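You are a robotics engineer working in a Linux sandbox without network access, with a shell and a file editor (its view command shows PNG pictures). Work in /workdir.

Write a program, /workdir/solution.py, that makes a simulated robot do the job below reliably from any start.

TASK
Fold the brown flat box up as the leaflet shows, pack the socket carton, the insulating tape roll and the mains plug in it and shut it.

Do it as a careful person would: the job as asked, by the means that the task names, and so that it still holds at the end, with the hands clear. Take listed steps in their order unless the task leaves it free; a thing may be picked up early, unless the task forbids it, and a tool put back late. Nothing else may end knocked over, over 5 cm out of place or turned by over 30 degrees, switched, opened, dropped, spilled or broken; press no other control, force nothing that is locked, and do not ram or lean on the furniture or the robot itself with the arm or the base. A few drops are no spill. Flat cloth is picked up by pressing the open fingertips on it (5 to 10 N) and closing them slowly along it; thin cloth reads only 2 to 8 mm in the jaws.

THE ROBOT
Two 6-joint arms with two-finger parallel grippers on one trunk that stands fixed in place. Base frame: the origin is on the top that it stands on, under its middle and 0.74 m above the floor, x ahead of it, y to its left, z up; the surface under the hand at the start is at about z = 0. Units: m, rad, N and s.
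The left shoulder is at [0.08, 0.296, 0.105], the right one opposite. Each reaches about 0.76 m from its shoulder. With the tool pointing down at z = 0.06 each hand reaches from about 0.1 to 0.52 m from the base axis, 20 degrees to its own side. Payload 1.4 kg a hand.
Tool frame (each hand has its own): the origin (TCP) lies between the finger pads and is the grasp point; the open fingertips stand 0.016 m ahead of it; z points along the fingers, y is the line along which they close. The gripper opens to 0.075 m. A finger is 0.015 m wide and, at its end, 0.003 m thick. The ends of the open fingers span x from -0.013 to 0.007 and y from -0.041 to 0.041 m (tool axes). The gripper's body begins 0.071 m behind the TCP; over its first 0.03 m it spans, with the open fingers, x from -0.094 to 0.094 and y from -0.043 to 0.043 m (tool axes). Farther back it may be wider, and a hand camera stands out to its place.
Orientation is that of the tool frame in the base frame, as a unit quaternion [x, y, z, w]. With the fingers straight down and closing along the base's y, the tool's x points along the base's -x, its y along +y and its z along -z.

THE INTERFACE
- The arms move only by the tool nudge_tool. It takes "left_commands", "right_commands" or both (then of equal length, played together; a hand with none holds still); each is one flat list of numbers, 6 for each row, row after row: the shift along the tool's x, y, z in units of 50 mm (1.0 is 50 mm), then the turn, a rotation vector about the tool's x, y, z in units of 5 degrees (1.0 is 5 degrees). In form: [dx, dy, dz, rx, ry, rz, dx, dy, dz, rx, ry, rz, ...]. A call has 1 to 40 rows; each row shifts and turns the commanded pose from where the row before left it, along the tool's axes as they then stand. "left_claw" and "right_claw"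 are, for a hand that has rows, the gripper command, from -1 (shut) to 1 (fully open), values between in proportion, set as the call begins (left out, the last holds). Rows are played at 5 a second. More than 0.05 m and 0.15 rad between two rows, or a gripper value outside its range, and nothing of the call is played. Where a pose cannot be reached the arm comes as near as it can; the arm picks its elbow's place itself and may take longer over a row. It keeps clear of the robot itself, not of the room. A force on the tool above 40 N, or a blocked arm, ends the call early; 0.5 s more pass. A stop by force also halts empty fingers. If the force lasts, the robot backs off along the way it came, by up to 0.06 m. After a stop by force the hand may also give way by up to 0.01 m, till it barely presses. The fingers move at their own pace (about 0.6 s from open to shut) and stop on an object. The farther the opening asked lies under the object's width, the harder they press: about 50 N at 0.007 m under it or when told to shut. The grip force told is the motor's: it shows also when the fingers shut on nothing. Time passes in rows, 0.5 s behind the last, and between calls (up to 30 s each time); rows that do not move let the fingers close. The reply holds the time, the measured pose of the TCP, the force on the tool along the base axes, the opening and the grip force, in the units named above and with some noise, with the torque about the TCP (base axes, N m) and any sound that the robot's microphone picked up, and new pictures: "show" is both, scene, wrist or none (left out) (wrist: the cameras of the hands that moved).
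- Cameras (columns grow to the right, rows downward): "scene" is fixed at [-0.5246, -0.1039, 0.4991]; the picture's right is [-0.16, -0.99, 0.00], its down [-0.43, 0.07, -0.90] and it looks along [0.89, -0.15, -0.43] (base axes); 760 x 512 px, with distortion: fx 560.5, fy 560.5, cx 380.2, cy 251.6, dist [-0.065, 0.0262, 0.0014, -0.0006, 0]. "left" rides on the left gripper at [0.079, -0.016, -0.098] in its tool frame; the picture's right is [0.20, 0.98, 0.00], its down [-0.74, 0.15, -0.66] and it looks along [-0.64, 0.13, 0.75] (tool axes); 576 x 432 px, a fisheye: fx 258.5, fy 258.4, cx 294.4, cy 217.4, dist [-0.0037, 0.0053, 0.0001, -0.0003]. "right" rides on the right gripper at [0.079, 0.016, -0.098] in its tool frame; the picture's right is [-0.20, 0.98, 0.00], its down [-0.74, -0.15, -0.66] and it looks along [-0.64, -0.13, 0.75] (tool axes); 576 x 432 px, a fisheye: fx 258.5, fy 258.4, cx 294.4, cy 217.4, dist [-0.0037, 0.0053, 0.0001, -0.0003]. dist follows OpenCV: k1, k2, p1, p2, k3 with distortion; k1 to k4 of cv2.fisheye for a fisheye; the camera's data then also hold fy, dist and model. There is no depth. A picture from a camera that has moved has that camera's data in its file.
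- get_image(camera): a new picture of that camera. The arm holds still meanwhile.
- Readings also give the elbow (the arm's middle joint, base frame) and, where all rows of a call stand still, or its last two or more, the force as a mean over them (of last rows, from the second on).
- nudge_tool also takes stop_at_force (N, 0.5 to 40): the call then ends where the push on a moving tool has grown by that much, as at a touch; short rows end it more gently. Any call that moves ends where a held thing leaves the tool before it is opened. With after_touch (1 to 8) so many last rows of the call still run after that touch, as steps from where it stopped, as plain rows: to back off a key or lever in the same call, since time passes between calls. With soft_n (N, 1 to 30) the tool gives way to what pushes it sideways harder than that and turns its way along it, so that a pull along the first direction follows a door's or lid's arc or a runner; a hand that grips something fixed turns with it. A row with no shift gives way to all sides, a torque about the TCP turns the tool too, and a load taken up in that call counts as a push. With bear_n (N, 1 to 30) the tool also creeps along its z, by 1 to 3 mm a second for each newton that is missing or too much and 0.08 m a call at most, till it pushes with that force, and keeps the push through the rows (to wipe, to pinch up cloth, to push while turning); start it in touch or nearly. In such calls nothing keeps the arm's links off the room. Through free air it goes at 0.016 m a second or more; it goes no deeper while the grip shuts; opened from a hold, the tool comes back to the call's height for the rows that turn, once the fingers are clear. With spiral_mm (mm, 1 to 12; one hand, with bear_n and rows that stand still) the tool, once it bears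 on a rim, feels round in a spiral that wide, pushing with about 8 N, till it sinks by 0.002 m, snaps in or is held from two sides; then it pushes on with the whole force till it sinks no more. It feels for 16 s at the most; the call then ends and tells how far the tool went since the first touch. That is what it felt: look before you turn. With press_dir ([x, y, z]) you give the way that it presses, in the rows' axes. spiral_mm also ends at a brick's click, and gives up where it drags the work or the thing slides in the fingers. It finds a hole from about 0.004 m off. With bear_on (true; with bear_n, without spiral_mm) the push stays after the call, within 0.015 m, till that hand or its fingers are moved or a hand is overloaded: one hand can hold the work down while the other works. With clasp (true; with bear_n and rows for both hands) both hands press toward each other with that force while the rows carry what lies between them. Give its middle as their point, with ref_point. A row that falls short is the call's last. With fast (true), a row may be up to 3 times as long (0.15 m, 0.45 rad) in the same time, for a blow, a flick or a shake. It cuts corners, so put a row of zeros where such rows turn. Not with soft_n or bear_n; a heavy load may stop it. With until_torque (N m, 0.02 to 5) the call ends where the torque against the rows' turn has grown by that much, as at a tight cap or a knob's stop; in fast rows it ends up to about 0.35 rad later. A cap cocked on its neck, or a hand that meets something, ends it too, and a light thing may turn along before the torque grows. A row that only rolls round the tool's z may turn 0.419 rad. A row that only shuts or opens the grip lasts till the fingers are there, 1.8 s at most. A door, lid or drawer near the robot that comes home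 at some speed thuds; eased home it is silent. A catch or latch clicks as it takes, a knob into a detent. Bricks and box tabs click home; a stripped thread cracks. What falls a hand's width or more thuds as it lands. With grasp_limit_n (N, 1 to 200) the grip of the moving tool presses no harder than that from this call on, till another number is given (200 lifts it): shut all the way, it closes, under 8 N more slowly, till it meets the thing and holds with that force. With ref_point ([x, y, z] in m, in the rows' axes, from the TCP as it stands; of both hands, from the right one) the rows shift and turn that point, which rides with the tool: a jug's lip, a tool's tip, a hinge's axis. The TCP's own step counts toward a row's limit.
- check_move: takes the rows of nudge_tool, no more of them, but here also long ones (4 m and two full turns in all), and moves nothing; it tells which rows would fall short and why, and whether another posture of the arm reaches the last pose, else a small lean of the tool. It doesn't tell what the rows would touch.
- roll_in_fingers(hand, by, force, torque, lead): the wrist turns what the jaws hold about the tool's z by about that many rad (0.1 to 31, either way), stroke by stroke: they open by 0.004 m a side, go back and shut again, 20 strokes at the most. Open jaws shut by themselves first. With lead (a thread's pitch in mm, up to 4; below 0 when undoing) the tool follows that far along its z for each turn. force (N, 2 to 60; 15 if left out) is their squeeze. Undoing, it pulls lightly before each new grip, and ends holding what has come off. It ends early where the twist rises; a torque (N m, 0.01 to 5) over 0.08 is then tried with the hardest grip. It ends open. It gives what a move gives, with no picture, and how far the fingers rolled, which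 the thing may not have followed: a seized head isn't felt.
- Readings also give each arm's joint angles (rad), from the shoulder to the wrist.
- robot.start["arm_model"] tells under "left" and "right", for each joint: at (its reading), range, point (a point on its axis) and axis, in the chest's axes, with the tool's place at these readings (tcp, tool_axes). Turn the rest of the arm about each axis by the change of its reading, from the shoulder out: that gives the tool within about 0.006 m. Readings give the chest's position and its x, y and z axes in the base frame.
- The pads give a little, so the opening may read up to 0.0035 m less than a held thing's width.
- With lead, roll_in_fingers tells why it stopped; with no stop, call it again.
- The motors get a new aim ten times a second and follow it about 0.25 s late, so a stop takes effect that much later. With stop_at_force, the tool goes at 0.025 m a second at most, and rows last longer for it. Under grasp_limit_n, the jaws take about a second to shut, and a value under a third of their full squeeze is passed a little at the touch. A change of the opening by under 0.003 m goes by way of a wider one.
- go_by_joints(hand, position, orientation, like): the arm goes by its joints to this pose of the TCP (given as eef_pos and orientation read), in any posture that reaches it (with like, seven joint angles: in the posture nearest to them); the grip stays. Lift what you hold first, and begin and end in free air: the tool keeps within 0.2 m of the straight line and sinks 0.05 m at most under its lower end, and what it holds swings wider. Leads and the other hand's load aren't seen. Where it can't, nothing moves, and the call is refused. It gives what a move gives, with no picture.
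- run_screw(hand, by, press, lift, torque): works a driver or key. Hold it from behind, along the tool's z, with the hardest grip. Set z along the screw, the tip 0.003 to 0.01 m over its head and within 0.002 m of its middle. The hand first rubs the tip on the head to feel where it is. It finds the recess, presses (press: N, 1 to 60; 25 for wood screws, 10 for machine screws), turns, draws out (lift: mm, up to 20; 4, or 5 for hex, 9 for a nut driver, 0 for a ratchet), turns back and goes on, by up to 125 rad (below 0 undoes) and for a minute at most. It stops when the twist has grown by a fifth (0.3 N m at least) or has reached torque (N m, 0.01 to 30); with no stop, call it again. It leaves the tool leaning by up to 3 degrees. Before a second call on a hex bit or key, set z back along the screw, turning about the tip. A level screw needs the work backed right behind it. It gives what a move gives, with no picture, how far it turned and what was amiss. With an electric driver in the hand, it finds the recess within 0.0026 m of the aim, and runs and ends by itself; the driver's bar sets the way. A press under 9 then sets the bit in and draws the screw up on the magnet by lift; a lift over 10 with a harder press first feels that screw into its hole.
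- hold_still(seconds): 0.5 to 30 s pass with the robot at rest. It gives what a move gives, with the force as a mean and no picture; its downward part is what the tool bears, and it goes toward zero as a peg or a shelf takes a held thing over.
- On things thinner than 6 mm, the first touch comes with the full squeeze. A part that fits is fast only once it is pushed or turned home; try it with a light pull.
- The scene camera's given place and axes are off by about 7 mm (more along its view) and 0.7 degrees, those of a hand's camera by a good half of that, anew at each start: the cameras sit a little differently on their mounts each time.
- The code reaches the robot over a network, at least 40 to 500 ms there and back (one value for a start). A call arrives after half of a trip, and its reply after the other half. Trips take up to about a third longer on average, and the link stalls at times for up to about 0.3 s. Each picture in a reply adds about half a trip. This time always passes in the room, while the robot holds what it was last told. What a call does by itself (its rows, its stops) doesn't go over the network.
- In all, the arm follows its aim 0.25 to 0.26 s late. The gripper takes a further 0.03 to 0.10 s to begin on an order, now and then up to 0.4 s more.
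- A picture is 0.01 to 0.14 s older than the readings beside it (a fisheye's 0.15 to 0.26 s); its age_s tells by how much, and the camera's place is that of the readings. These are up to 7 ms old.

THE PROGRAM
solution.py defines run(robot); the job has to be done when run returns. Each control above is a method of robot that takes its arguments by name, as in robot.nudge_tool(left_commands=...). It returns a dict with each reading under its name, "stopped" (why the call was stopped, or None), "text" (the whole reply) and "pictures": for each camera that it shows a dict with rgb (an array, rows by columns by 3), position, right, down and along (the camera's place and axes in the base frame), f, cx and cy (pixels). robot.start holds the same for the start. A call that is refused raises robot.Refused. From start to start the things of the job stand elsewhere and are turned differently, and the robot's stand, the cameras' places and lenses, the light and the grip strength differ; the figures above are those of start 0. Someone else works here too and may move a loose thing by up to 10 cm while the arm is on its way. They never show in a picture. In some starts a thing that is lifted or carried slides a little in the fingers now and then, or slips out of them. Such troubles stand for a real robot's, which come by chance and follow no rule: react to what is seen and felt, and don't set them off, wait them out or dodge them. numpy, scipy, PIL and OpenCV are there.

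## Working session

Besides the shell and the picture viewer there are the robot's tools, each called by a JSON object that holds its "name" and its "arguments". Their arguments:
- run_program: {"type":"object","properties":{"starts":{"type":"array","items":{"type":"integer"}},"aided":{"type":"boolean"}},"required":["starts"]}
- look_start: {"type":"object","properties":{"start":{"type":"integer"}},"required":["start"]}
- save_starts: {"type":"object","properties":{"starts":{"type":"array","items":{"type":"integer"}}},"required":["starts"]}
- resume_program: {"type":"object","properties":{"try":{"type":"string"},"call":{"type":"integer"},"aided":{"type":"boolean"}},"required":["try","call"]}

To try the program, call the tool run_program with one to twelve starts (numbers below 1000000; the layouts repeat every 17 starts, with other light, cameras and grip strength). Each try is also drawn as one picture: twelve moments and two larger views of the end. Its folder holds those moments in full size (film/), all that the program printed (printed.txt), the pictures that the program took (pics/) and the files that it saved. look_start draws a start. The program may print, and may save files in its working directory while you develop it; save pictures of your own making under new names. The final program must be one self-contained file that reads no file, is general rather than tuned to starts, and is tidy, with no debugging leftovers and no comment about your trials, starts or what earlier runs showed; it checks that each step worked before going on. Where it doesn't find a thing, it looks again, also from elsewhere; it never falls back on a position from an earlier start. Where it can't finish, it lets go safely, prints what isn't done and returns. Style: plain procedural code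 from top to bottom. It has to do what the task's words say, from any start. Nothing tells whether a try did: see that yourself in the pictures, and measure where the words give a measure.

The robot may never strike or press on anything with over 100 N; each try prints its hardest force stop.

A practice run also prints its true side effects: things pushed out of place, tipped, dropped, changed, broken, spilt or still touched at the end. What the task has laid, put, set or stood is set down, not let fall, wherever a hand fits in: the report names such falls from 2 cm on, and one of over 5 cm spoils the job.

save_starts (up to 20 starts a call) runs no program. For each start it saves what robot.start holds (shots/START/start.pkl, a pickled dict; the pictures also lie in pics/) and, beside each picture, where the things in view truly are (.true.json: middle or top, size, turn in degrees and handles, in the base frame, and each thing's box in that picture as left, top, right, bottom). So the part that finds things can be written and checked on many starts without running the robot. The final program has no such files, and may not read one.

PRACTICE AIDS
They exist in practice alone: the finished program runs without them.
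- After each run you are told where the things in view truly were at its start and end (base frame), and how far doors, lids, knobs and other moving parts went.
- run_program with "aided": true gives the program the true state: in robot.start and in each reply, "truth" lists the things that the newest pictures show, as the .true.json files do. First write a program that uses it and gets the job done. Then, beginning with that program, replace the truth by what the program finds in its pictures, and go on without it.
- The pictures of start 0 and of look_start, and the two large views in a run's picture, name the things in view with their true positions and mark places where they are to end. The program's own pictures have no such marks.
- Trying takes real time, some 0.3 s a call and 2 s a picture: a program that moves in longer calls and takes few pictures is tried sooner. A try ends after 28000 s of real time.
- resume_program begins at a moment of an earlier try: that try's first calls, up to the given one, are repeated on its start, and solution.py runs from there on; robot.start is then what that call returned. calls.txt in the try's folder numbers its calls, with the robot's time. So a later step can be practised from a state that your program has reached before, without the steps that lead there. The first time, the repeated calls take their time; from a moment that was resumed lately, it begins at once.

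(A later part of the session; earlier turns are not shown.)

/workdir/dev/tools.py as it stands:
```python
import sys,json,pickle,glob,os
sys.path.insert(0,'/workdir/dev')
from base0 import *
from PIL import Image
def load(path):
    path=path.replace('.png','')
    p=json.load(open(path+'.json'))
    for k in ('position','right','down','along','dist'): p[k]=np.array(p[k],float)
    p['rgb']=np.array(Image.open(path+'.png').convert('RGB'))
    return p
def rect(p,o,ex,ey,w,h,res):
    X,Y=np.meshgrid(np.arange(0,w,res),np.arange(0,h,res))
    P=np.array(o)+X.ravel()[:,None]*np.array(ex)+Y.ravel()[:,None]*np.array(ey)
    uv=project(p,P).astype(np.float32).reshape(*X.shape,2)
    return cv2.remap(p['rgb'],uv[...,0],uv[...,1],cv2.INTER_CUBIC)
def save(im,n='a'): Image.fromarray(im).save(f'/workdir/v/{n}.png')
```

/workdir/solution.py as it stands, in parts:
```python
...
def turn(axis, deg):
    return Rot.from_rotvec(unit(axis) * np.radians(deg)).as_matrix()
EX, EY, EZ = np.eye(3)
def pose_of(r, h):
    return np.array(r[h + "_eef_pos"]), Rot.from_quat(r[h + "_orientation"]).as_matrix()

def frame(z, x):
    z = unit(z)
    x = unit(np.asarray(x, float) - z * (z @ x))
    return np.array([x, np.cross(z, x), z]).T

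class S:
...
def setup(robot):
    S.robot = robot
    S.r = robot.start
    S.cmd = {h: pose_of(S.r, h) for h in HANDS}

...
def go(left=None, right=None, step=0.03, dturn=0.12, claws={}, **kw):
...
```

View /workdir/v/a.png

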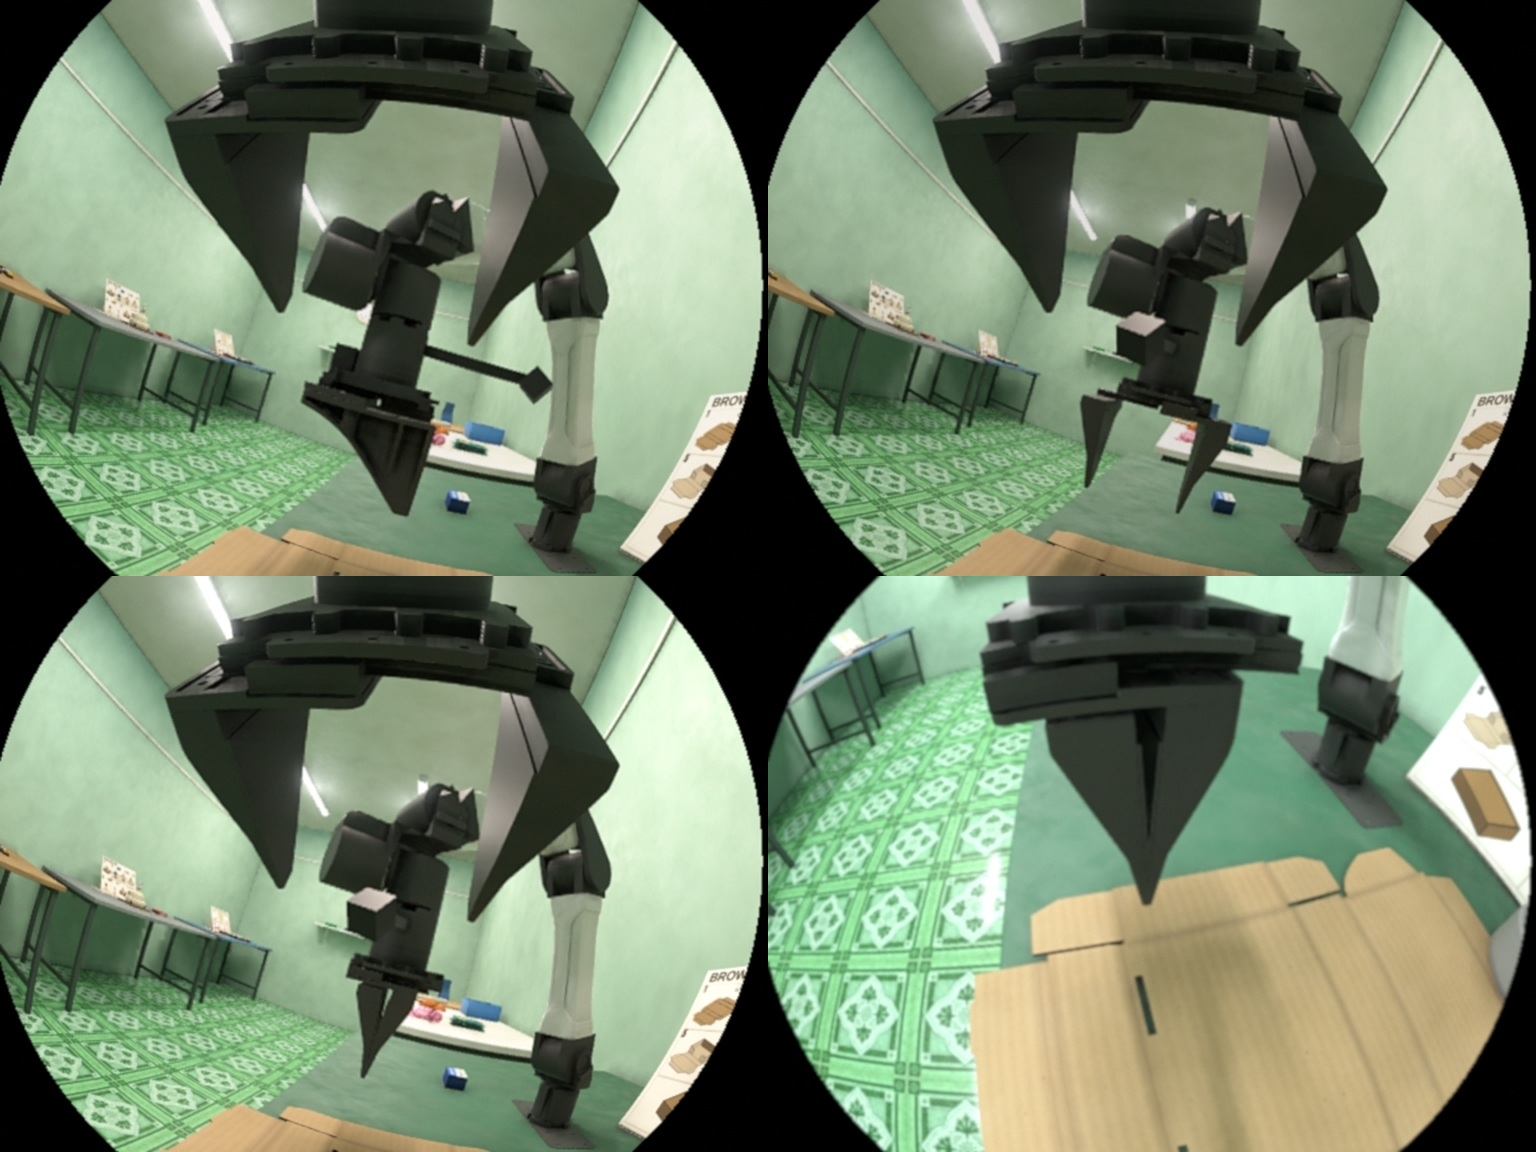

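```bash
cd /workdir; cat >> dev/tools.py <<'E'
def grid(im,x0,y0,res,step=0.01,lab=0.02,sx=1,sy=1):
    im=im.copy(); o=im.copy()
    h,w=im.shape[:2]
    for i in range(int(w*res/step)+1):
        u=int(round(i*step/res)); cv2.line(o,(u,0),(u,h),(255,0,0),1)
    for i in range(int(h*res/step)+1):
        u=int(round(i*step/res)); cv2.line(o,(0,u),(w,u),(255,0,0),1)
    im=cv2.addWeighted(im,0.75,o,0.25,0)
    for i in range(int(w*res/lab)+1):
        cv2.putText(im,'%d'%round((x0+sx*i*lab)*1000),(int(i*lab/res)+1,12),0,0.38,(255,255,0),1)
    for i in range(1,int(h*res/lab)+1):
        cv2.putText(im,'%d'%round((y0+sy*i*lab)*1000),(1,int(i*lab/res)-1),0,0.38,(255,255,0),1)
    return im
def gamma(im,g=0.5): return (255*(im/255.)**g).astype(np.uint8)
E
python3 - <<'E'
import sys; sys.path.insert(0,'/workdir/dev')
from tools import *
p=load('runs/004_start2/pics/001_left')
t=np.array([.2992,-.120+.0375,.100])
a=grid(gamma(rect(p,t+[0.16,0,0.28],[-1,0,0],[0,0,-1],0.28,0.32,0.0004)),-0.16,-0.28,0.0004)
p=load('runs/004_start2/pics/002_left')
t=np.array([.3306,-.1028+.005,.0989])
b=grid(gamma(rect(p,t+[0.12,0,0.28],[-1,0,0],[0,0,-1],0.22,0.32,0.0004)),-0.12,-0.28,0.0004)
save(np.hstack([a,b]))
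E
```

```text
(no output)
```

View /workdir/v/a.png

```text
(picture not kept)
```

```bash
cd /workdir; cat >> dev/tools.py <<'E'
def truth_of(s):
    T={}
    for c in ['scene','left','right']:
        for t in json.load(open(f'/workdir/shots/{s}/pics/000_{c}.true.json'))['things']: T[t['name']]=t
    return T
def start_of(s): return pickle.load(open(f'/workdir/shots/{s}/start.pkl','rb'))
E
python3 - <<'E'
import sys; sys.path.insert(0,'/workdir/dev')
from tools import *
ims=[]
res=0.0004
for s in [5,1,2,4,6,10,13,14,18,19,21,22,23,27,31]:
    T=truth_of(s);b=T['brown flat box'];c=np.array(b['centre']);c[2]=0.003
    a=np.radians(b['yaw']);ex=np.array([np.cos(a),np.sin(a),0]);ey=np.array([-ex[1],ex[0],0])
    p=start_of(s)['pictures']['scene']
    ims.append(rect(p,c-ey*0.18-ex*0.16,ey,ex,0.46,0.32,res))
def feat(im):
    f=im.astype(np.float32); return cv2.GaussianBlur(np.clip((f[...,0]-f[...,1])/(f[...,0]+f[...,1]+1)*10+0.5,0,1),(0,0),3)
ref=feat(ims[0]);Ws=[]
for im in ims:
    W=np.eye(2,3,dtype=np.float32)
    f=feat(im)
    _,W=cv2.findTransformECC(cv2.resize(ref,None,fx=.125,fy=.125),cv2.resize(f,None,fx=.125,fy=.125),W,cv2.MOTION_AFFINE)
    W[:,2]*=8
    cc,W=cv2.findTransformECC(ref,f,W,cv2.MOTION_AFFINE); Ws.append(np.vstack([W,[0,0,1]]))
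    print(round(cc,3),np.round((W@[450,400,1]-[450,400])*res*1000,1),np.round(W[0,0],3),np.round(W[1,1],3))
M=np.mean(Ws,0)
out=np.median([cv2.warpAffine(im,(W@np.linalg.inv(M))[:2],im.shape[1::-1],flags=cv2.INTER_LINEAR|cv2.WARP_INVERSE_MAP)/im[300:500,400:600].mean()*140 for im,W in zip(ims,Ws)],0).clip(0,255).astype(np.uint8)
np.save('dev/blank.npy',out)
save(grid(out,-0.18,-0.16,res),'b')
E
```

```text
1.0 [-0. -0.] 1.0 1.0
0.976 [13.4  9.3] 0.984 0.982
0.974 [ 5.7 17.4] 0.995 0.993
0.944 [20.2  4.4] 0.992 0.986
0.96 [10.5 26.4] 0.98 0.978
0.969 [17.9  7.3] 0.987 0.99
0.959 [-6.3  3.3] 0.993 1.002
0.949 [ 2.4 12.9] 0.987 0.986
0.978 [12.4 16.9] 1.002 0.997
0.971 [29.1 25.8] 0.985 0.983
0.976 [16.2 15.4] 0.981 0.979
0.971 [ 6.  15.3] 0.981 0.98
0.967 [20.7 22.1] 1.001 0.997
0.966 [10.6 11.9] 0.995 1.0
0.953 [-0.4 13.3] 0.982 0.983
```

View /workdir/v/b.png

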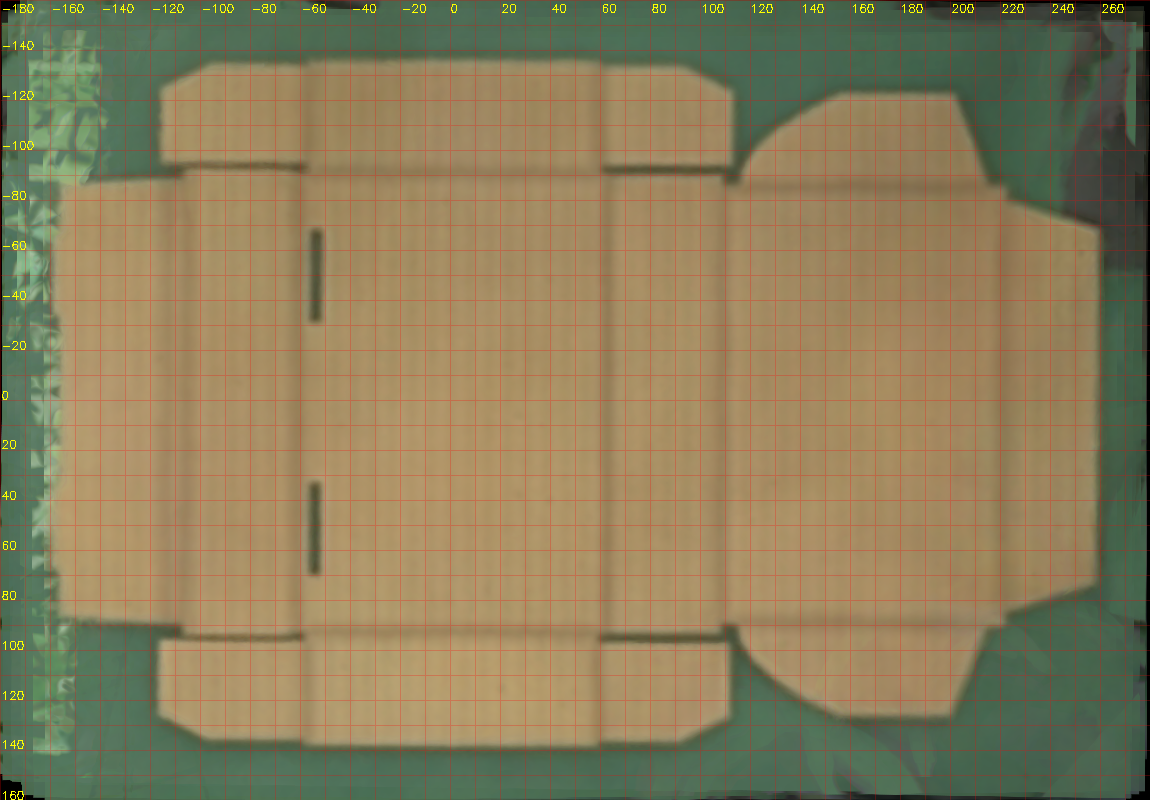

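```bash
cd /workdir; cat > dev/base2.py <<'E'

TIP = np.array([0.001, 0, 0.016])
SHORT = {"left side": "Ls", "right side": "Rs", "left front ear": "Lf", "right front ear": "Rf", "left back ear": "Lb", "right back ear": "Rb",
         "front wall": "fw", "wall top": "wt", "inner wall": "iw", "back wall": "bw", "lid": "lid", "left lid wing": "Lw", "right lid wing": "Rw", "lid flap": "fl"}

def truth():
    return {t["name"]: t for t in S.r.get("truth", [])}

def true_box():
    b = truth()["brown flat box"]
    S.o = np.array([b["centre"][0], b["centre"][1], 0.0])
    S.B = turn(EZ, b["yaw"])

def ang(tag=""):
    T = truth()
    b = T.get("brown flat box", {})
    print(tag, "t", S.r.get("time"), "|", " ".join("%s=%.0f" % (s, T["brown flat box " + n]["now"]) for n, s in SHORT.items() if "brown flat box " + n in T and abs(T["brown flat box " + n]["now"]) > 0.6), "| box", b.get("centre"), b.get("yaw"), b.get("tilt"), [v for k, v in S.r.items() if "sound" in k or "heard" in k] or "")

def at(p, R, tip=TIP):
    R = S.B @ R
    return S.o + S.B @ (np.asarray(p, float) / 1000) - R @ tip, R

def where(h, tip=TIP):
    p, R = pose_of(S.r, h)
    return np.round(S.B.T @ (p + R @ tip - S.o) * 1000, 1), np.round(S.B.T @ S.r[h + "_ft_force"], 1)
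E
cat > dev/exp.py <<'E'

def run(robot):
    setup(robot); true_box()
    D = frame(-EZ, EY)
    RL = turn(EY, 15) @ D
    RR = turn(EY, -15) @ D
    go(left=at([50, 0, 30], RL), right=at([-155, 0, 30], RR), claws={"left": 0, "right": 0})
    go(left=at([50, 0, -14], RL), right=at([-155, 0, -4], RR), step=0.008); print(where("left"), where("right"))
    for x in (-142, -138, -134, -130):
        go(right=at([x, 0, -3], RR), step=0.004); ang(str(x) + str(where("right")))
    robot.get_image(camera="right")
    for a in (10, 20, 30, 45, 60):
        go(right=at([-91.5 - 39 * np.cos(np.radians(a)), 0, 39 * np.sin(np.radians(a))], RR), step=0.004); ang(str(a) + str(where("right")))
    robot.get_image(camera="right")
    go(right=at([-150, 0, 30], RR), step=0.01); ang("rel")
    S.r = robot.hold_still(seconds=5); ang("wait")
    RR = turn(EY, -35) @ D
    for a in (75, 90, 105, 120, 135, 150):
        path = [at([-91.5 - 33 * np.cos(np.radians(b)) - 5 * np.sin(np.radians(b)), 0, 1.5 + 33 * np.sin(np.radians(b)) - 5 * np.cos(np.radians(b))], RR) for b in range(30, a + 1, 15)]
        go(right=at([-150, 0, 8], RR))
        go(right=path, step=0.008); ang("push %d" % a + str(where("right")))
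        go(right=path[::-1] + [at([-150, 0, 8], RR)], step=0.015); ang("rel")
        S.r = robot.hold_still(seconds=5); ang("wait")
    S.r = robot.hold_still(seconds=30); ang("wait")
    robot.get_image(camera="right")
E
cat dev/base[012].py dev/exp.py > solution.py
```

```text
(no output)
```

{"name": "run_program", "arguments": {"starts": [2], "aided": true}}

```text
start 2: the program ran to its end; ended at 124 s after 41 calls; force stops 0; side effects: spares box is still touched; picture: runs/005_start2/film.png
truly, at the start (base frame, m): brown flat box middle [0.275, -0.038, 0.002], turned 93.0 degrees; socket carton middle [0.197, -0.431, 0.013], turned -90.0 degrees; brown flat box inside top [0.273, -0.038, 0.003], turned 93.0 degrees; insulating tape roll middle [0.09, 0.14, 0.009], turned -172.0 degrees; mains plug middle [0.232, 0.222, 0.01], turned 81.0 degrees; brown flat box left front ear middle [0.367, -0.147, 0.002], turned to -0.0 degrees (shut 90.0, open 0.0); brown flat box left side middle [0.28, -0.152, 0.002], turned to 0.0 degrees (shut 90.0, open 0.0); brown flat box right front ear middle [0.356, 0.081, 0.002], turned to -0.0 degrees (shut 90.0, open 0.0); brown flat box left back ear middle [0.197, -0.155, 0.002], turned to 0.0 degrees (shut 90.0, open 0.0); brown flat box right side middle [0.269, 0.076, 0.002], turned to 0.0 degrees (shut 90.0, open 0.0); brown flat box wall top middle [0.385, -0.032, 0.002], turned to -0.0 degrees (shut 90.0, open 0.0); brown flat box inner wall middle [0.41, -0.031, 0.002], turned to -0.0 degrees (shut 90.0, open 0.0); brown flat box front wall middle [0.359, -0.033, 0.002], turned to -0.0 degrees (shut 90.0, open 0.0); brown flat box right back ear middle [0.186, 0.072, 0.002], turned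 to 0.0 degrees (shut 90.0, open 0.0); brown flat box left lid wing middle [0.114, -0.149, 0.002], turned to 0.0 degrees (shut 90.0, open 0.0); brown flat box back wall middle [0.191, -0.042, 0.002], turned to -0.0 degrees (shut 90.0, open 0.0)
truly, at the end (base frame, m): brown flat box middle [0.275, -0.039, 0.002], turned 93.0 degrees; brown flat box inside top [0.273, -0.04, 0.003], turned 93.0 degrees; insulating tape roll middle [0.09, 0.14, 0.009], turned -172.0 degrees; mains plug middle [0.232, 0.222, 0.01], turned 81.0 degrees; brown flat box left side middle [0.28, -0.154, 0.002], turned to 0.0 degrees (shut 90.0, open 0.0); brown flat box right side middle [0.269, 0.075, 0.002], turned to 0.1 degrees (shut 90.0, open 0.0); brown flat box left front ear middle [0.366, -0.149, 0.002], turned to -0.0 degrees (shut 90.0, open 0.0); brown flat box right front ear middle [0.356, 0.078, 0.002], turned to 0.0 degrees (shut 90.0, open 0.0); brown flat box left back ear middle [0.196, -0.157, 0.002], turned to 0.0 degrees (shut 90.0, open 0.0); brown flat box front wall middle [0.359, -0.036, 0.002], turned to 0.0 degrees (shut 90.0, open 0.0); brown flat box right back ear middle [0.186, 0.071, 0.002], turned to 0.0 degrees (shut 90.0, open 0.0); brown flat box back wall middle [0.19, -0.043, 0.002], turned to 0.0 degrees (shut 90.0, open 0.0); brown flat box wall top middle [0.385, -0.034, 0.002], turned to -0.0 degrees (shut 90.0, open 0.0); brown flat box inner wall middle [0.41, -0.033, 0.002], turned to -0.0 degrees (shut 90.0, open 0.0); brown flat box right lid wing middle [0.104, 0.056, 0.002], turned to 0.0 degrees (shut 90.0, open 0.0); brown flat box left lid wing middle [0.113, -0.15, 0.002], turned to -0.0 degrees (shut 90.0, open 0.0)
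truly, parts that move: brown flat box left front ear turns from 90 (shut) to 0 (open) degrees: -0 at the start, -0 to -0 on the way, -0 at the end; brown flat box left side turns from 90 (shut) to 0 (open) degrees: 0 at the start, 0 to 0 on the way, 0 at the end; brown flat box right front ear turns from 90 (shut) to 0 (open) degrees: -0 at the start, -0 to -0 on the way, 0 at the end; brown flat box left back ear turns from 90 (shut) to 0 (open) degrees: 0 at the start, 0 to 0 on the way, 0 at the end; brown flat box right side turns from 90 (shut) to 0 (open) degrees: 0 at the start, 0 to 0.1 on the way, 0.1 at the end; brown flat box wall top turns from 90 (shut) to 0 (open) degrees: -0 at the start, -0 to -0 on the way, -0 at the end; brown flat box inner wall turns from 90 (shut) to 0 (open) degrees: -0 at the start, -0 to -0 on the way, -0 at the end; brown flat box front wall turns from 90 (shut) to 0 (open) degrees: -0 at the start, -0 to -0 on the way, 0 at the end
[-155.7,   -0.5,    0.4]), array([ 0.2, -1.2,  4.4]))
-142(array([-154. ,   -0.1,    0.4]), array([-6. ,  1.1,  6.5])) t 5.9 |  | box [0.275, -0.038, 0.002] 93.0 0 
-138(array([-153.4,   -0.1,    0.4]), array([-8.6,  4.8,  6.1])) t 6.6 |  | box [0.275, -0.038, 0.002] 93.0 0 
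-134(array([-143.1,    0.7,    0.4]), array([-1.8,  2.5,  2.4])) t 7.4 |  | box [0.275, -0.038, 0.002] 93.0 0 
-130(array([-138.9,   -0.1,    0.4]), array([-5.2, -3. ,  5.4])) t 8.1 |  | box [0.275, -0.038, 0.002] 93.0 0 
10(array([-133.6,   -0.7,    4.6]), array([-1.5,  1.4, -0.5])) t 9.3 |  | box [0.275, -0.038, 0.002] 93.0 0 
20(array([-131.5,   -1.4,    9.1]), array([-0.2,  0.4, -1.5])) t 10.3 |  | box [0.275, -0.038, 0.002] 93.0 0 
30(array([-127.9,   -0.9,   16. ]), array([-0.1, -0.5, -0.9])) t 11.2 |  | box [0.275, -0.038, 0.002] 93.0 0 
45(array([-121.9,   -1. ,   23.3]), array([-0.5, -0.7, -2.1])) t 12.4 |  | box [0.275, -0.038, 0.002] 93.0 0 
60(array([-113.5,   -1.7,   30.8]), array([-0.8, -0.4, -0.4])) t 13.6 |  | box [0.275, -0.038, 0.002] 93.0 0 
rel t 15.0 |  | box [0.275, -0.038, 0.002] 93.0 0 
wait t 20.5 |  | box [0.275, -0.038, 0.002] 93.0 0 
push 75(array([-105. ,    0. ,   29.8]), array([-0.1,  1.8, -1.7])) t 24.2 |  | box [0.275, -0.038, 0.002] 93.0 0 
rel t 26.0 |  | box [0.275, -0.038, 0.002] 93.0 0 
wait t 31.5 |  | box [0.275, -0.038, 0.002] 93.0 0 
push 90(array([-97. ,   2.7,  31.1]), array([-0.9, -0.3, -2.1])) t 35.2 |  | box [0.275, -0.038, 0.002] 93.0 0 
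rel t 37.2 |  | box [0.275, -0.038, 0.002] 93.0 0 
wait t 42.7 |  | box [0.275, -0.038, 0.002] 93.0 0 
push 105(array([-89. ,   2.7,  31.9]), array([-1.5, -0.9, -0.9])) t 46.8 |  | box [0.275, -0.038, 0.002] 93.0 0 
rel t 49.0 |  | box [0.275, -0.038, 0.002] 93.0 0 
wait t 54.5 |  | box [0.275, -0.038, 0.002] 93.0 0 
push 120(array([-80.2,   0.8,  31.5]), array([-1.5,  2.6,  0.9])) t 59.0 |  | box [0.275, -0.039, 0.002] 93.0 0 
rel t 61.4 |  | box [0.275, -0.039, 0.002] 93.0 0 
wait t 66.9 |  | box [0.275, -0.039, 0.002] 93.0 0 
push 135(array([-72.8,  -0.3,  29.3]), array([ 0.3, -0.4,  1.7])) t 71.8 |  | box [0.275, -0.039, 0.002] 93.0 0 
rel t 74.4 |  | box [0.275, -0.039, 0.002] 93.0 0 
wait t 79.9 |  | box [0.275, -0.039, 0.002] 93.0 0 
push 150(array([-66.2,  -0.7,  22. ]), array([-0.9, -0.8,  0.9])) t 85.2 |  | box [0.275, -0.039, 0.002] 93.0 0 
rel t 88.0 |  | box [0.275, -0.039, 0.002] 93.0 0 
wait t 93.5 |  | box [0.275, -0.039, 0.002] 93.0 0 
wait t 124.1 |  | box [0.275, -0.039, 0.002] 93.0 0
```

```bash
cd /workdir; cat > dev/last <<'E'
#!/bin/bash
ls -d /workdir/runs/* | tail -${1:-1} | head -1
E
chmod +x dev/last; cat $(bash dev/last)/printed.txt
```

```text
(array([49.1, -0.4,  7.1]), array([ 1.6, -3.1, 13.8])) (array([-155.7,   -0.5,    0.4]), array([ 0.2, -1.2,  4.4]))
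-142(array([-154. ,   -0.1,    0.4]), array([-6. ,  1.1,  6.5])) t 5.9 |  | box [0.275, -0.038, 0.002] 93.0 0 
-138(array([-153.4,   -0.1,    0.4]), array([-8.6,  4.8,  6.1])) t 6.6 |  | box [0.275, -0.038, 0.002] 93.0 0 
-134(array([-143.1,    0.7,    0.4]), array([-1.8,  2.5,  2.4])) t 7.4 |  | box [0.275, -0.038, 0.002] 93.0 0 
-130(array([-138.9,   -0.1,    0.4]), array([-5.2, -3. ,  5.4])) t 8.1 |  | box [0.275, -0.038, 0.002] 93.0 0 
10(array([-133.6,   -0.7,    4.6]), array([-1.5,  1.4, -0.5])) t 9.3 |  | box [0.275, -0.038, 0.002] 93.0 0 
20(array([-131.5,   -1.4,    9.1]), array([-0.2,  0.4, -1.5])) t 10.3 |  | box [0.275, -0.038, 0.002] 93.0 0 
30(array([-127.9,   -0.9,   16. ]), array([-0.1, -0.5, -0.9])) t 11.2 |  | box [0.275, -0.038, 0.002] 93.0 0 
45(array([-121.9,   -1. ,   23.3]), array([-0.5, -0.7, -2.1])) t 12.4 |  | box [0.275, -0.038, 0.002] 93.0 0 
60(array([-113.5,   -1.7,   30.8]), array([-0.8, -0.4, -0.4])) t 13.6 |  | box [0.275, -0.038, 0.002] 93.0 0 
rel t 15.0 |  | box [0.275, -0.038, 0.002] 93.0 0 
wait t 20.5 |  | box [0.275, -0.038, 0.002] 93.0 0 
push 75(array([-105. ,    0. ,   29.8]), array([-0.1,  1.8, -1.7])) t 24.2 |  | box [0.275, -0.038, 0.002] 93.0 0 
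rel t 26.0 |  | box [0.275, -0.038, 0.002] 93.0 0 
wait t 31.5 |  | box [0.275, -0.038, 0.002] 93.0 0 
push 90(array([-97. ,   2.7,  31.1]), array([-0.9, -0.3, -2.1])) t 35.2 |  | box [0.275, -0.038, 0.002] 93.0 0 
rel t 37.2 |  | box [0.275, -0.038, 0.002] 93.0 0 
wait t 42.7 |  | box [0.275, -0.038, 0.002] 93.0 0 
push 105(array([-89. ,   2.7,  31.9]), array([-1.5, -0.9, -0.9])) t 46.8 |  | box [0.275, -0.038, 0.002] 93.0 0 
rel t 49.0 |  | box [0.275, -0.038, 0.002] 93.0 0 
wait t 54.5 |  | box [0.275, -0.038, 0.002] 93.0 0 
push 120(array([-80.2,   0.8,  31.5]), array([-1.5,  2.6,  0.9])) t 59.0 |  | box [0.275, -0.039, 0.002] 93.0 0 
rel t 61.4 |  | box [0.275, -0.039, 0.002] 93.0 0 
wait t 66.9 |  | box [0.275, -0.039, 0.002] 93.0 0 
push 135(array([-72.8,  -0.3,  29.3]), array([ 0.3, -0.4,  1.7])) t 71.8 |  | box [0.275, -0.039, 0.002] 93.0 0 
rel t 74.4 |  | box [0.275, -0.039, 0.002] 93.0 0 
wait t 79.9 |  | box [0.275, -0.039, 0.002] 93.0 0 
push 150(array([-66.2,  -0.7,  22. ]), array([-0.9, -0.8,  0.9])) t 85.2 |  | box [0.275, -0.039, 0.002] 93.0 0 
rel t 88.0 |  | box [0.275, -0.039, 0.002] 93.0 0 
wait t 93.5 |  | box [0.275, -0.039, 0.002] 93.0 0 
wait t 124.1 |  | box [0.275, -0.039, 0.002] 93.0 0 
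```

```bash
cd /workdir; cat >> dev/base2.py <<'E'

def wh(h, tip=TIP):
    p, f = where(h, tip)
    return " %s[%.0f %.0f %.1f] F[%.0f %.0f %.0f]" % (h[0], *p, *f)

def now(s):
    return truth()["brown flat box " + {v: k for k, v in SHORT.items()}[s]]["now"]

def ang(tag=""):
    T = truth()
    b = T.get("brown flat box", {})
    box = (b.get("centre"), b.get("yaw"), b.get("tilt"))
    print(tag, "|", " ".join("%s=%.0f" % (s, T["brown flat box " + n]["now"]) for n, s in SHORT.items() if "brown flat box " + n in T and abs(T["brown flat box " + n]["now"]) > 0.6), box if box != getattr(S, "lastbox", 0) else "", [v for k, v in S.r.items() if "sound" in k or "heard" in k] or "")
    S.lastbox = box

import builtins
def print(*a):
    with open("log.txt", "a") as f:
        builtins.print(*a, file=f)
def cs(a): return np.cos(np.radians(a))
def sn(a): return np.sin(np.radians(a))
E
cat > dev/exp.py <<'E'

def run(robot):
    setup(robot); true_box()
    D = frame(-EZ, EY)
    RL = turn(EY, 15) @ D
    go(left=at([50, 0, 30], RL), right=at([-155, 0, 30], D), claws={"left": 0, "right": 0})
    go(left=at([50, 0, -14], RL), step=0.008)
    for lean in (15, 5, 25):
        RR = turn(EY, -lean) @ D
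        go(right=at([-155, 0, 15], RR))
        go(right=at([-155, 0, -2], RR), step=0.004)
        for x in (-138, -130, -124):
            go(right=at([x, 0, -2], RR), step=0.004); ang(str(x) + wh("right"))
        robot.get_image(camera="right")
        for a in (10, 20, 30, 45, 60):
            go(right=at([-91.5 - 34 * cs(a), 0, 40 * sn(a)], RR), step=0.004); ang(str(a) + wh("right"))
        if now("Ls") > 10: break
    robot.get_image(camera="right")
    go(right=at([-150, 0, 30], RR), step=0.01); ang("rel")
    S.r = robot.hold_still(seconds=5); ang("wait")
    RR = turn(EY, -35) @ D
    for a in (75, 90, 105, 120, 135, 150):
        if now("Ls") < 3: break
        path = [at([-91.5 - 33 * cs(b) - 5 * sn(b), 0, 1.5 + 33 * sn(b) - 5 * cs(b)], RR) for b in range(30, a + 1, 15)]
        go(right=at([-150, 0, 6], RR))
        go(right=path, step=0.008); ang("push %d" % a + wh("right"))
        go(right=path[::-1] + [at([-150, 0, 8], RR)], step=0.015); ang("rel")
        S.r = robot.hold_still(seconds=5); ang("wait")
    S.r = robot.hold_still(seconds=30); ang("wait")
    robot.get_image(camera="right")
E
cat dev/base[012].py dev/exp.py > solution.py
```

```text
(no output)
```

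{"name": "run_program", "arguments": {"starts": [2], "aided": true}}

```text
start 2: the program ran to its end; ended at 77 s after 40 calls; force stops 0; side effects: spares box is still touched; picture: runs/006_start2/film.png
truly, at the start (base frame, m): brown flat box middle [0.275, -0.038, 0.002], turned 93.0 degrees; socket carton middle [0.197, -0.431, 0.013], turned -90.0 degrees; brown flat box inside top [0.273, -0.038, 0.003], turned 93.0 degrees; insulating tape roll middle [0.09, 0.14, 0.009], turned -172.0 degrees; mains plug middle [0.232, 0.222, 0.01], turned 81.0 degrees; brown flat box left front ear middle [0.367, -0.147, 0.002], turned to -0.0 degrees (shut 90.0, open 0.0); brown flat box left side middle [0.28, -0.152, 0.002], turned to 0.0 degrees (shut 90.0, open 0.0); brown flat box right front ear middle [0.356, 0.081, 0.002], turned to -0.0 degrees (shut 90.0, open 0.0); brown flat box left back ear middle [0.197, -0.155, 0.002], turned to 0.0 degrees (shut 90.0, open 0.0); brown flat box right side middle [0.269, 0.076, 0.002], turned to 0.0 degrees (shut 90.0, open 0.0); brown flat box wall top middle [0.385, -0.032, 0.002], turned to -0.0 degrees (shut 90.0, open 0.0); brown flat box inner wall middle [0.41, -0.031, 0.002], turned to -0.0 degrees (shut 90.0, open 0.0); brown flat box front wall middle [0.359, -0.033, 0.002], turned to -0.0 degrees (shut 90.0, open 0.0); brown flat box right back ear middle [0.186, 0.072, 0.002], turned to 0.0 degrees (shut 90.0, open 0.0); brown flat box left lid wing middle [0.114, -0.149, 0.002], turned to 0.0 degrees (shut 90.0, open 0.0); brown flat box back wall middle [0.191, -0.042, 0.002], turned to -0.0 degrees (shut 90.0, open 0.0)
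truly, at the end (base frame, m): brown flat box middle [0.275, -0.039, 0.002], turned 93.0 degrees; socket carton middle [0.197, -0.431, 0.013], turned -90.0 degrees; brown flat box inside top [0.273, -0.039, 0.003], turned 93.0 degrees; insulating tape roll middle [0.09, 0.14, 0.009], turned -172.0 degrees; mains plug middle [0.232, 0.222, 0.01], turned 81.0 degrees; brown flat box right side middle [0.269, 0.075, 0.002], turned to 0.1 degrees (shut 90.0, open 0.0); brown flat box left side middle [0.28, -0.153, 0.002], turned to 0.3 degrees (shut 90.0, open 0.0); brown flat box right front ear middle [0.356, 0.079, 0.002], turned to 0.0 degrees (shut 90.0, open 0.0); brown flat box left front ear middle [0.367, -0.149, 0.002], turned to -0.0 degrees (shut 90.0, open 0.0); brown flat box front wall middle [0.359, -0.035, 0.002], turned to 0.0 degrees (shut 90.0, open 0.0); brown flat box right back ear middle [0.186, 0.071, 0.002], turned to 0.0 degrees (shut 90.0, open 0.0); brown flat box left back ear middle [0.196, -0.156, 0.002], turned to 0.0 degrees (shut 90.0, open 0.0); brown flat box back wall middle [0.19, -0.043, 0.002], turned to 0.0 degrees (shut 90.0, open 0.0); brown flat box wall top middle [0.385, -0.034, 0.002], turned to -0.0 degrees (shut 90.0, open 0.0); brown flat box inner wall middle [0.41, -0.032, 0.002], turned to -0.0 degrees (shut 90.0, open 0.0); brown flat box right lid wing middle [0.104, 0.057, 0.002], turned to 0.0 degrees (shut 90.0, open 0.0)
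truly, parts that move: brown flat box left front ear turns from 90 (shut) to 0 (open) degrees: -0 at the start, -0 to -0 on the way, -0 at the end; brown flat box left side turns from 90 (shut) to 0 (open) degrees: 0 at the start, 0 to 3.6 on the way, 0.3 at the end; brown flat box right front ear turns from 90 (shut) to 0 (open) degrees: -0 at the start, -0 to -0 on the way, 0 at the end; brown flat box left back ear turns from 90 (shut) to 0 (open) degrees: 0 at the start, 0 to 0 on the way, 0 at the end; brown flat box right side turns from 90 (shut) to 0 (open) degrees: 0 at the start, 0 to 0.1 on the way, 0.1 at the end; brown flat box wall top turns from 90 (shut) to 0 (open) degrees: -0 at the start, -0 to -0 on the way, -0 at the end; brown flat box inner wall turns from 90 (shut) to 0 (open) degrees: -0 at the start, -0 to -0 on the way, -0 at the end; brown flat box front wall turns from 90 (shut) to 0 (open) degrees: -0 at the start, -0 to -0 on the way, 0 at the end
```

```bash
cd /workdir; cat $(bash dev/last)/log.txt; ls $(bash dev/last)/pics/*png
```

```text
-138 r[-148 1 0.4] F[-1 2 2] |  ([0.275, -0.038, 0.002], 93.0, 0) 
-130 r[-137 -1 0.8] F[-4 0 3] |   
-124 r[-135 -0 0.7] F[-5 3 4] |   
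10 r[-132 0 4.6] F[-3 2 -1] |   
20 r[-127 -2 10.5] F[0 -0 -1] |   
30 r[-124 -1 16.1] F[-1 -0 -1] |   
45 r[-118 -1 24.9] F[-1 -0 -1] |   
60 r[-111 -1 30.6] F[-2 1 -3] |   
-138 r[-147 1 0.0] F[-3 2 2] |   
-130 r[-137 4 0.2] F[-3 2 3] |   
-124 r[-135 4 0.2] F[-4 3 2] |   
10 r[-135 4 4.2] F[-4 2 -2] | Ls=4  
20 r[-129 2 9.9] F[-0 -1 -1] |   
30 r[-124 -2 15.1] F[-1 0 -2] |   
45 r[-119 -1 24.4] F[-1 -1 -2] |   
60 r[-111 -1 32.3] F[-1 1 -3] |   
-138 r[-150 -1 0.5] F[-8 -1 6] |   
-130 r[-136 -1 1.3] F[-1 -0 4] |   
-124 r[-135 -1 1.0] F[-7 0 5] |   
10 r[-135 -0 1.7] F[-4 -1 -0] |   
20 r[-126 0 10.5] F[-0 -1 -1] |   
30 r[-123 -0 15.5] F[-1 0 -1] |   
45 r[-118 -0 23.5] F[-1 -1 -1] |   
60 r[-110 0 30.0] F[-1 2 -3] |   
rel |   
wait |   
wait |  ([0.275, -0.039, 0.002], 93.0, 0) 
/workdir/runs/006_start2/pics/000_left.png
/workdir/runs/006_start2/pics/000_right.png
/workdir/runs/006_start2/pics/000_scene.png
/workdir/runs/006_start2/pics/010_right.png
/workdir/runs/006_start2/pics/023_right.png
/workdir/runs/006_start2/pics/036_right.png
/workdir/runs/006_start2/pics/043_right.png
/workdir/runs/006_start2/pics/049_right.png
```

```bash
cd /workdir; cat > dev/exp.py <<'E'

def run(robot):
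    setup(robot); true_box()
    D = frame(-EZ, EY)
    RL = turn(EY, 20) @ D
    go(left=at([10, 0, 30], RL), right=at([-155, 0, 30], D), claws={"left": 0, "right": 0})
    go(left=at([10, 0, -24], RL), step=0.008)
    print(D)
    V = [("shut3", turn(EY, -3) @ D, 0, TIP),
         ("one20", turn(EY, -20) @ D, 0.03, TIP + [0, -0.015, 0]),
         ("one45", turn(EY, -45) @ D, 0.03, TIP + [0, -0.015, 0]),
         ("one60", turn(EY, -60) @ D, 0.03, TIP + [0, -0.015, 0]),
         ("xedge", turn(EY, -3) @ frame(-EZ, -EX), 0, TIP + [-0.005, 0, 0]),
         ("xedge2", turn(EY, -3) @ frame(-EZ, EX + 0.5 * EY), 0, TIP + [0.006, 0, 0])]
    for name, RR, op, tip in V:
        print(name)
        go(right=at([-152, 0, 25], RR, tip), claws={"right": op})
        go(right=at([-150, 0, -2], RR, tip), step=0.004); ang("dn" + wh("right", tip))
        for x in (-128, -112):
            go(right=at([x, 0, -2], RR, tip), step=0.004); ang(str(x) + wh("right", tip))
        for z in (5, 10, 16):
            go(right=at([-112, 0, z], RR, tip), step=0.004); ang(str(z) + wh("right", tip))
        go(right=at([-152, 0, 16], RR, tip), step=0.01); ang("rel")
    robot.get_image(camera="right")
E
cat dev/base[012].py dev/exp.py > solution.py
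```

```text
(no output)
```

{"name": "run_program", "arguments": {"starts": [2], "aided": true}}

```text
start 2: the program ran to its end; ended at 74 s after 51 calls; force stops 0; side effects: spares box is still touched; picture: runs/007_start2/film.png
truly, at the start (base frame, m): brown flat box middle [0.275, -0.038, 0.002], turned 93.0 degrees; socket carton middle [0.197, -0.431, 0.013], turned -90.0 degrees; brown flat box inside top [0.273, -0.038, 0.003], turned 93.0 degrees; insulating tape roll middle [0.09, 0.14, 0.009], turned -172.0 degrees; mains plug middle [0.232, 0.222, 0.01], turned 81.0 degrees; brown flat box left front ear middle [0.367, -0.147, 0.002], turned to -0.0 degrees (shut 90.0, open 0.0); brown flat box left side middle [0.28, -0.152, 0.002], turned to 0.0 degrees (shut 90.0, open 0.0); brown flat box right front ear middle [0.356, 0.081, 0.002], turned to -0.0 degrees (shut 90.0, open 0.0); brown flat box left back ear middle [0.197, -0.155, 0.002], turned to 0.0 degrees (shut 90.0, open 0.0); brown flat box right side middle [0.269, 0.076, 0.002], turned to 0.0 degrees (shut 90.0, open 0.0); brown flat box wall top middle [0.385, -0.032, 0.002], turned to -0.0 degrees (shut 90.0, open 0.0); brown flat box inner wall middle [0.41, -0.031, 0.002], turned to -0.0 degrees (shut 90.0, open 0.0); brown flat box front wall middle [0.359, -0.033, 0.002], turned to -0.0 degrees (shut 90.0, open 0.0); brown flat box right back ear middle [0.186, 0.072, 0.002], turned to 0.0 degrees (shut 90.0, open 0.0); brown flat box left lid wing middle [0.114, -0.149, 0.002], turned to 0.0 degrees (shut 90.0, open 0.0); brown flat box back wall middle [0.191, -0.042, 0.002], turned to -0.0 degrees (shut 90.0, open 0.0)
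truly, at the end (base frame, m): brown flat box middle [0.275, -0.039, 0.002], turned 93.0 degrees; socket carton middle [0.197, -0.431, 0.013], turned -90.0 degrees; brown flat box inside top [0.273, -0.039, 0.003], turned 93.0 degrees; insulating tape roll middle [0.09, 0.14, 0.009], turned -172.0 degrees; mains plug middle [0.232, 0.222, 0.01], turned 81.0 degrees; brown flat box left side middle [0.28, -0.153, 0.002], turned to 0.6 degrees (shut 90.0, open 0.0); brown flat box front wall middle [0.359, -0.035, 0.002], turned to 0.0 degrees (shut 90.0, open 0.0); brown flat box right side middle [0.269, 0.075, 0.002], turned to 0.0 degrees (shut 90.0, open 0.0); brown flat box left front ear middle [0.367, -0.149, 0.002], turned to 0.1 degrees (shut 90.0, open 0.0); brown flat box back wall middle [0.191, -0.043, 0.002], turned to 0.0 degrees (shut 90.0, open 0.0); brown flat box left back ear middle [0.197, -0.157, 0.002], turned to 0.1 degrees (shut 90.0, open 0.0); brown flat box wall top middle [0.385, -0.034, 0.002], turned to -0.0 degrees (shut 90.0, open 0.0); brown flat box right front ear middle [0.356, 0.079, 0.002], turned to 0.0 degrees (shut 90.0, open 0.0); brown flat box inner wall middle [0.41, -0.033, 0.002], turned to -0.0 degrees (shut 90.0, open 0.0); brown flat box right back ear middle [0.186, 0.07, 0.002], turned to 0.0 degrees (shut 90.0, open 0.0); brown flat box lid middle [0.112, -0.047, 0.002], turned to -0.0 degrees (shut 90.0, open 0.0)
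truly, parts that move: brown flat box left front ear turns from 90 (shut) to 0 (open) degrees: -0 at the start, -0 to 0.1 on the way, 0.1 at the end; brown flat box left side turns from 90 (shut) to 0 (open) degrees: 0 at the start, -0.1 to 6.7 on the way, 0.6 at the end; brown flat box right front ear turns from 90 (shut) to 0 (open) degrees: -0 at the start, -0 to -0 on the way, 0 at the end; brown flat box left back ear turns from 90 (shut) to 0 (open) degrees: 0 at the start, 0 to 0.1 on the way, 0.1 at the end; brown flat box right side turns from 90 (shut) to 0 (open) degrees: 0 at the start, 0 to 0 on the way, 0 at the end; brown flat box wall top turns from 90 (shut) to 0 (open) degrees: -0 at the start, -0 to -0 on the way, -0 at the end; brown flat box inner wall turns from 90 (shut) to 0 (open) degrees: -0 at the start, -0 to -0 on the way, -0 at the end; brown flat box front wall turns from 90 (shut) to 0 (open) degrees: -0 at the start, -0 to -0 on the way, 0 at the end
```

```bash
cd /workdir; cat $(bash dev/last)/log.txt
```

```text
[[ 0.  1. -0.]
 [ 1.  0. -0.]
 [ 0.  0. -1.]]
shut3
dn r[-151 -0 0.1] F[-1 0 3] |  ([0.275, -0.038, 0.002], 93.0, 0) 
-128 r[-138 1 -0.1] F[-2 2 1] |   
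-112 r[-134 2 0.1] F[-6 1 4] |   
5 r[-134 2 2.8] F[-7 2 -0] | Ls=3  
10 r[-134 2 5.6] F[-8 -0 -2] | Ls=6  
16 r[-119 2 13.5] F[-1 -1 -1] |   
rel |   
one20
dn r[-150 -1 1.0] F[-0 -1 6] |   
-128 r[-140 -0 1.0] F[-4 2 4] |   
-112 r[-132 0 1.0] F[-7 2 4] |   
5 r[-132 0 1.5] F[-6 2 -0] |   
10 r[-132 1 3.8] F[-4 0 -2] | Ls=3  
16 r[-119 1 11.7] F[-1 -1 -2] | Ls=1  
rel | Ls=1  
one45
dn r[-152 -1 2.0] F[-2 -5 2] | Ls=1  
-128 r[-136 -5 2.0] F[-8 -2 6] | Ls=1 ([0.275, -0.039, 0.002], 93.0, 0) 
-112 r[-133 -4 2.2] F[-14 -4 9] | Ls=1 ([0.275, -0.038, 0.002], 93.0, 0) 
5 r[-133 -4 2.6] F[-12 -2 5] | Ls=1  
10 r[-133 -4 2.6] F[-12 -0 5] | Ls=1  
16 r[-133 -4 3.0] F[-9 1 -0] | Ls=1  
rel |   
one60
dn r[-151 -2 2.4] F[-1 0 4] |  ([0.275, -0.039, 0.002], 93.0, 0) 
-128 r[-135 -6 2.4] F[-10 1 5] |   
-112 r[-133 -6 2.3] F[-23 1 13] |  ([0.275, -0.038, 0.002], 93.0, 0) 
5 r[-133 -5 2.9] F[-15 3 5] |   
10 r[-133 -5 3.0] F[-16 1 4] |   
16 r[-133 -5 3.6] F[-11 2 2] |   
rel | Ls=1  
xedge
dn r[-150 -1 0.8] F[-1 0 3] | Ls=1 ([0.275, -0.039, 0.002], 93.0, 0) 
-128 r[-143 1 -0.0] F[-6 1 2] | Ls=1  
-112 r[-136 2 0.4] F[-6 -5 -0] | Ls=1  
5 r[-135 4 3.2] F[-7 4 -1] | Ls=2  
10 r[-121 5 7.9] F[1 -1 -0] | Ls=1  
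16 r[-116 -0 12.7] F[0 -0 -0] | Ls=1  
rel | Ls=1  
xedge2
dn r[-150 0 0.7] F[-1 1 4] | Ls=1  
-128 r[-135 2 1.0] F[-0 2 2] | Ls=1  
-112 r[-134 2 0.1] F[-9 1 7] |   
5 r[-134 2 0.6] F[-6 2 1] |   
10 r[-134 2 2.9] F[-6 1 -1] | Ls=3  
16 r[-134 2 6.6] F[-5 1 -1] | Ls=7  
rel |   
```

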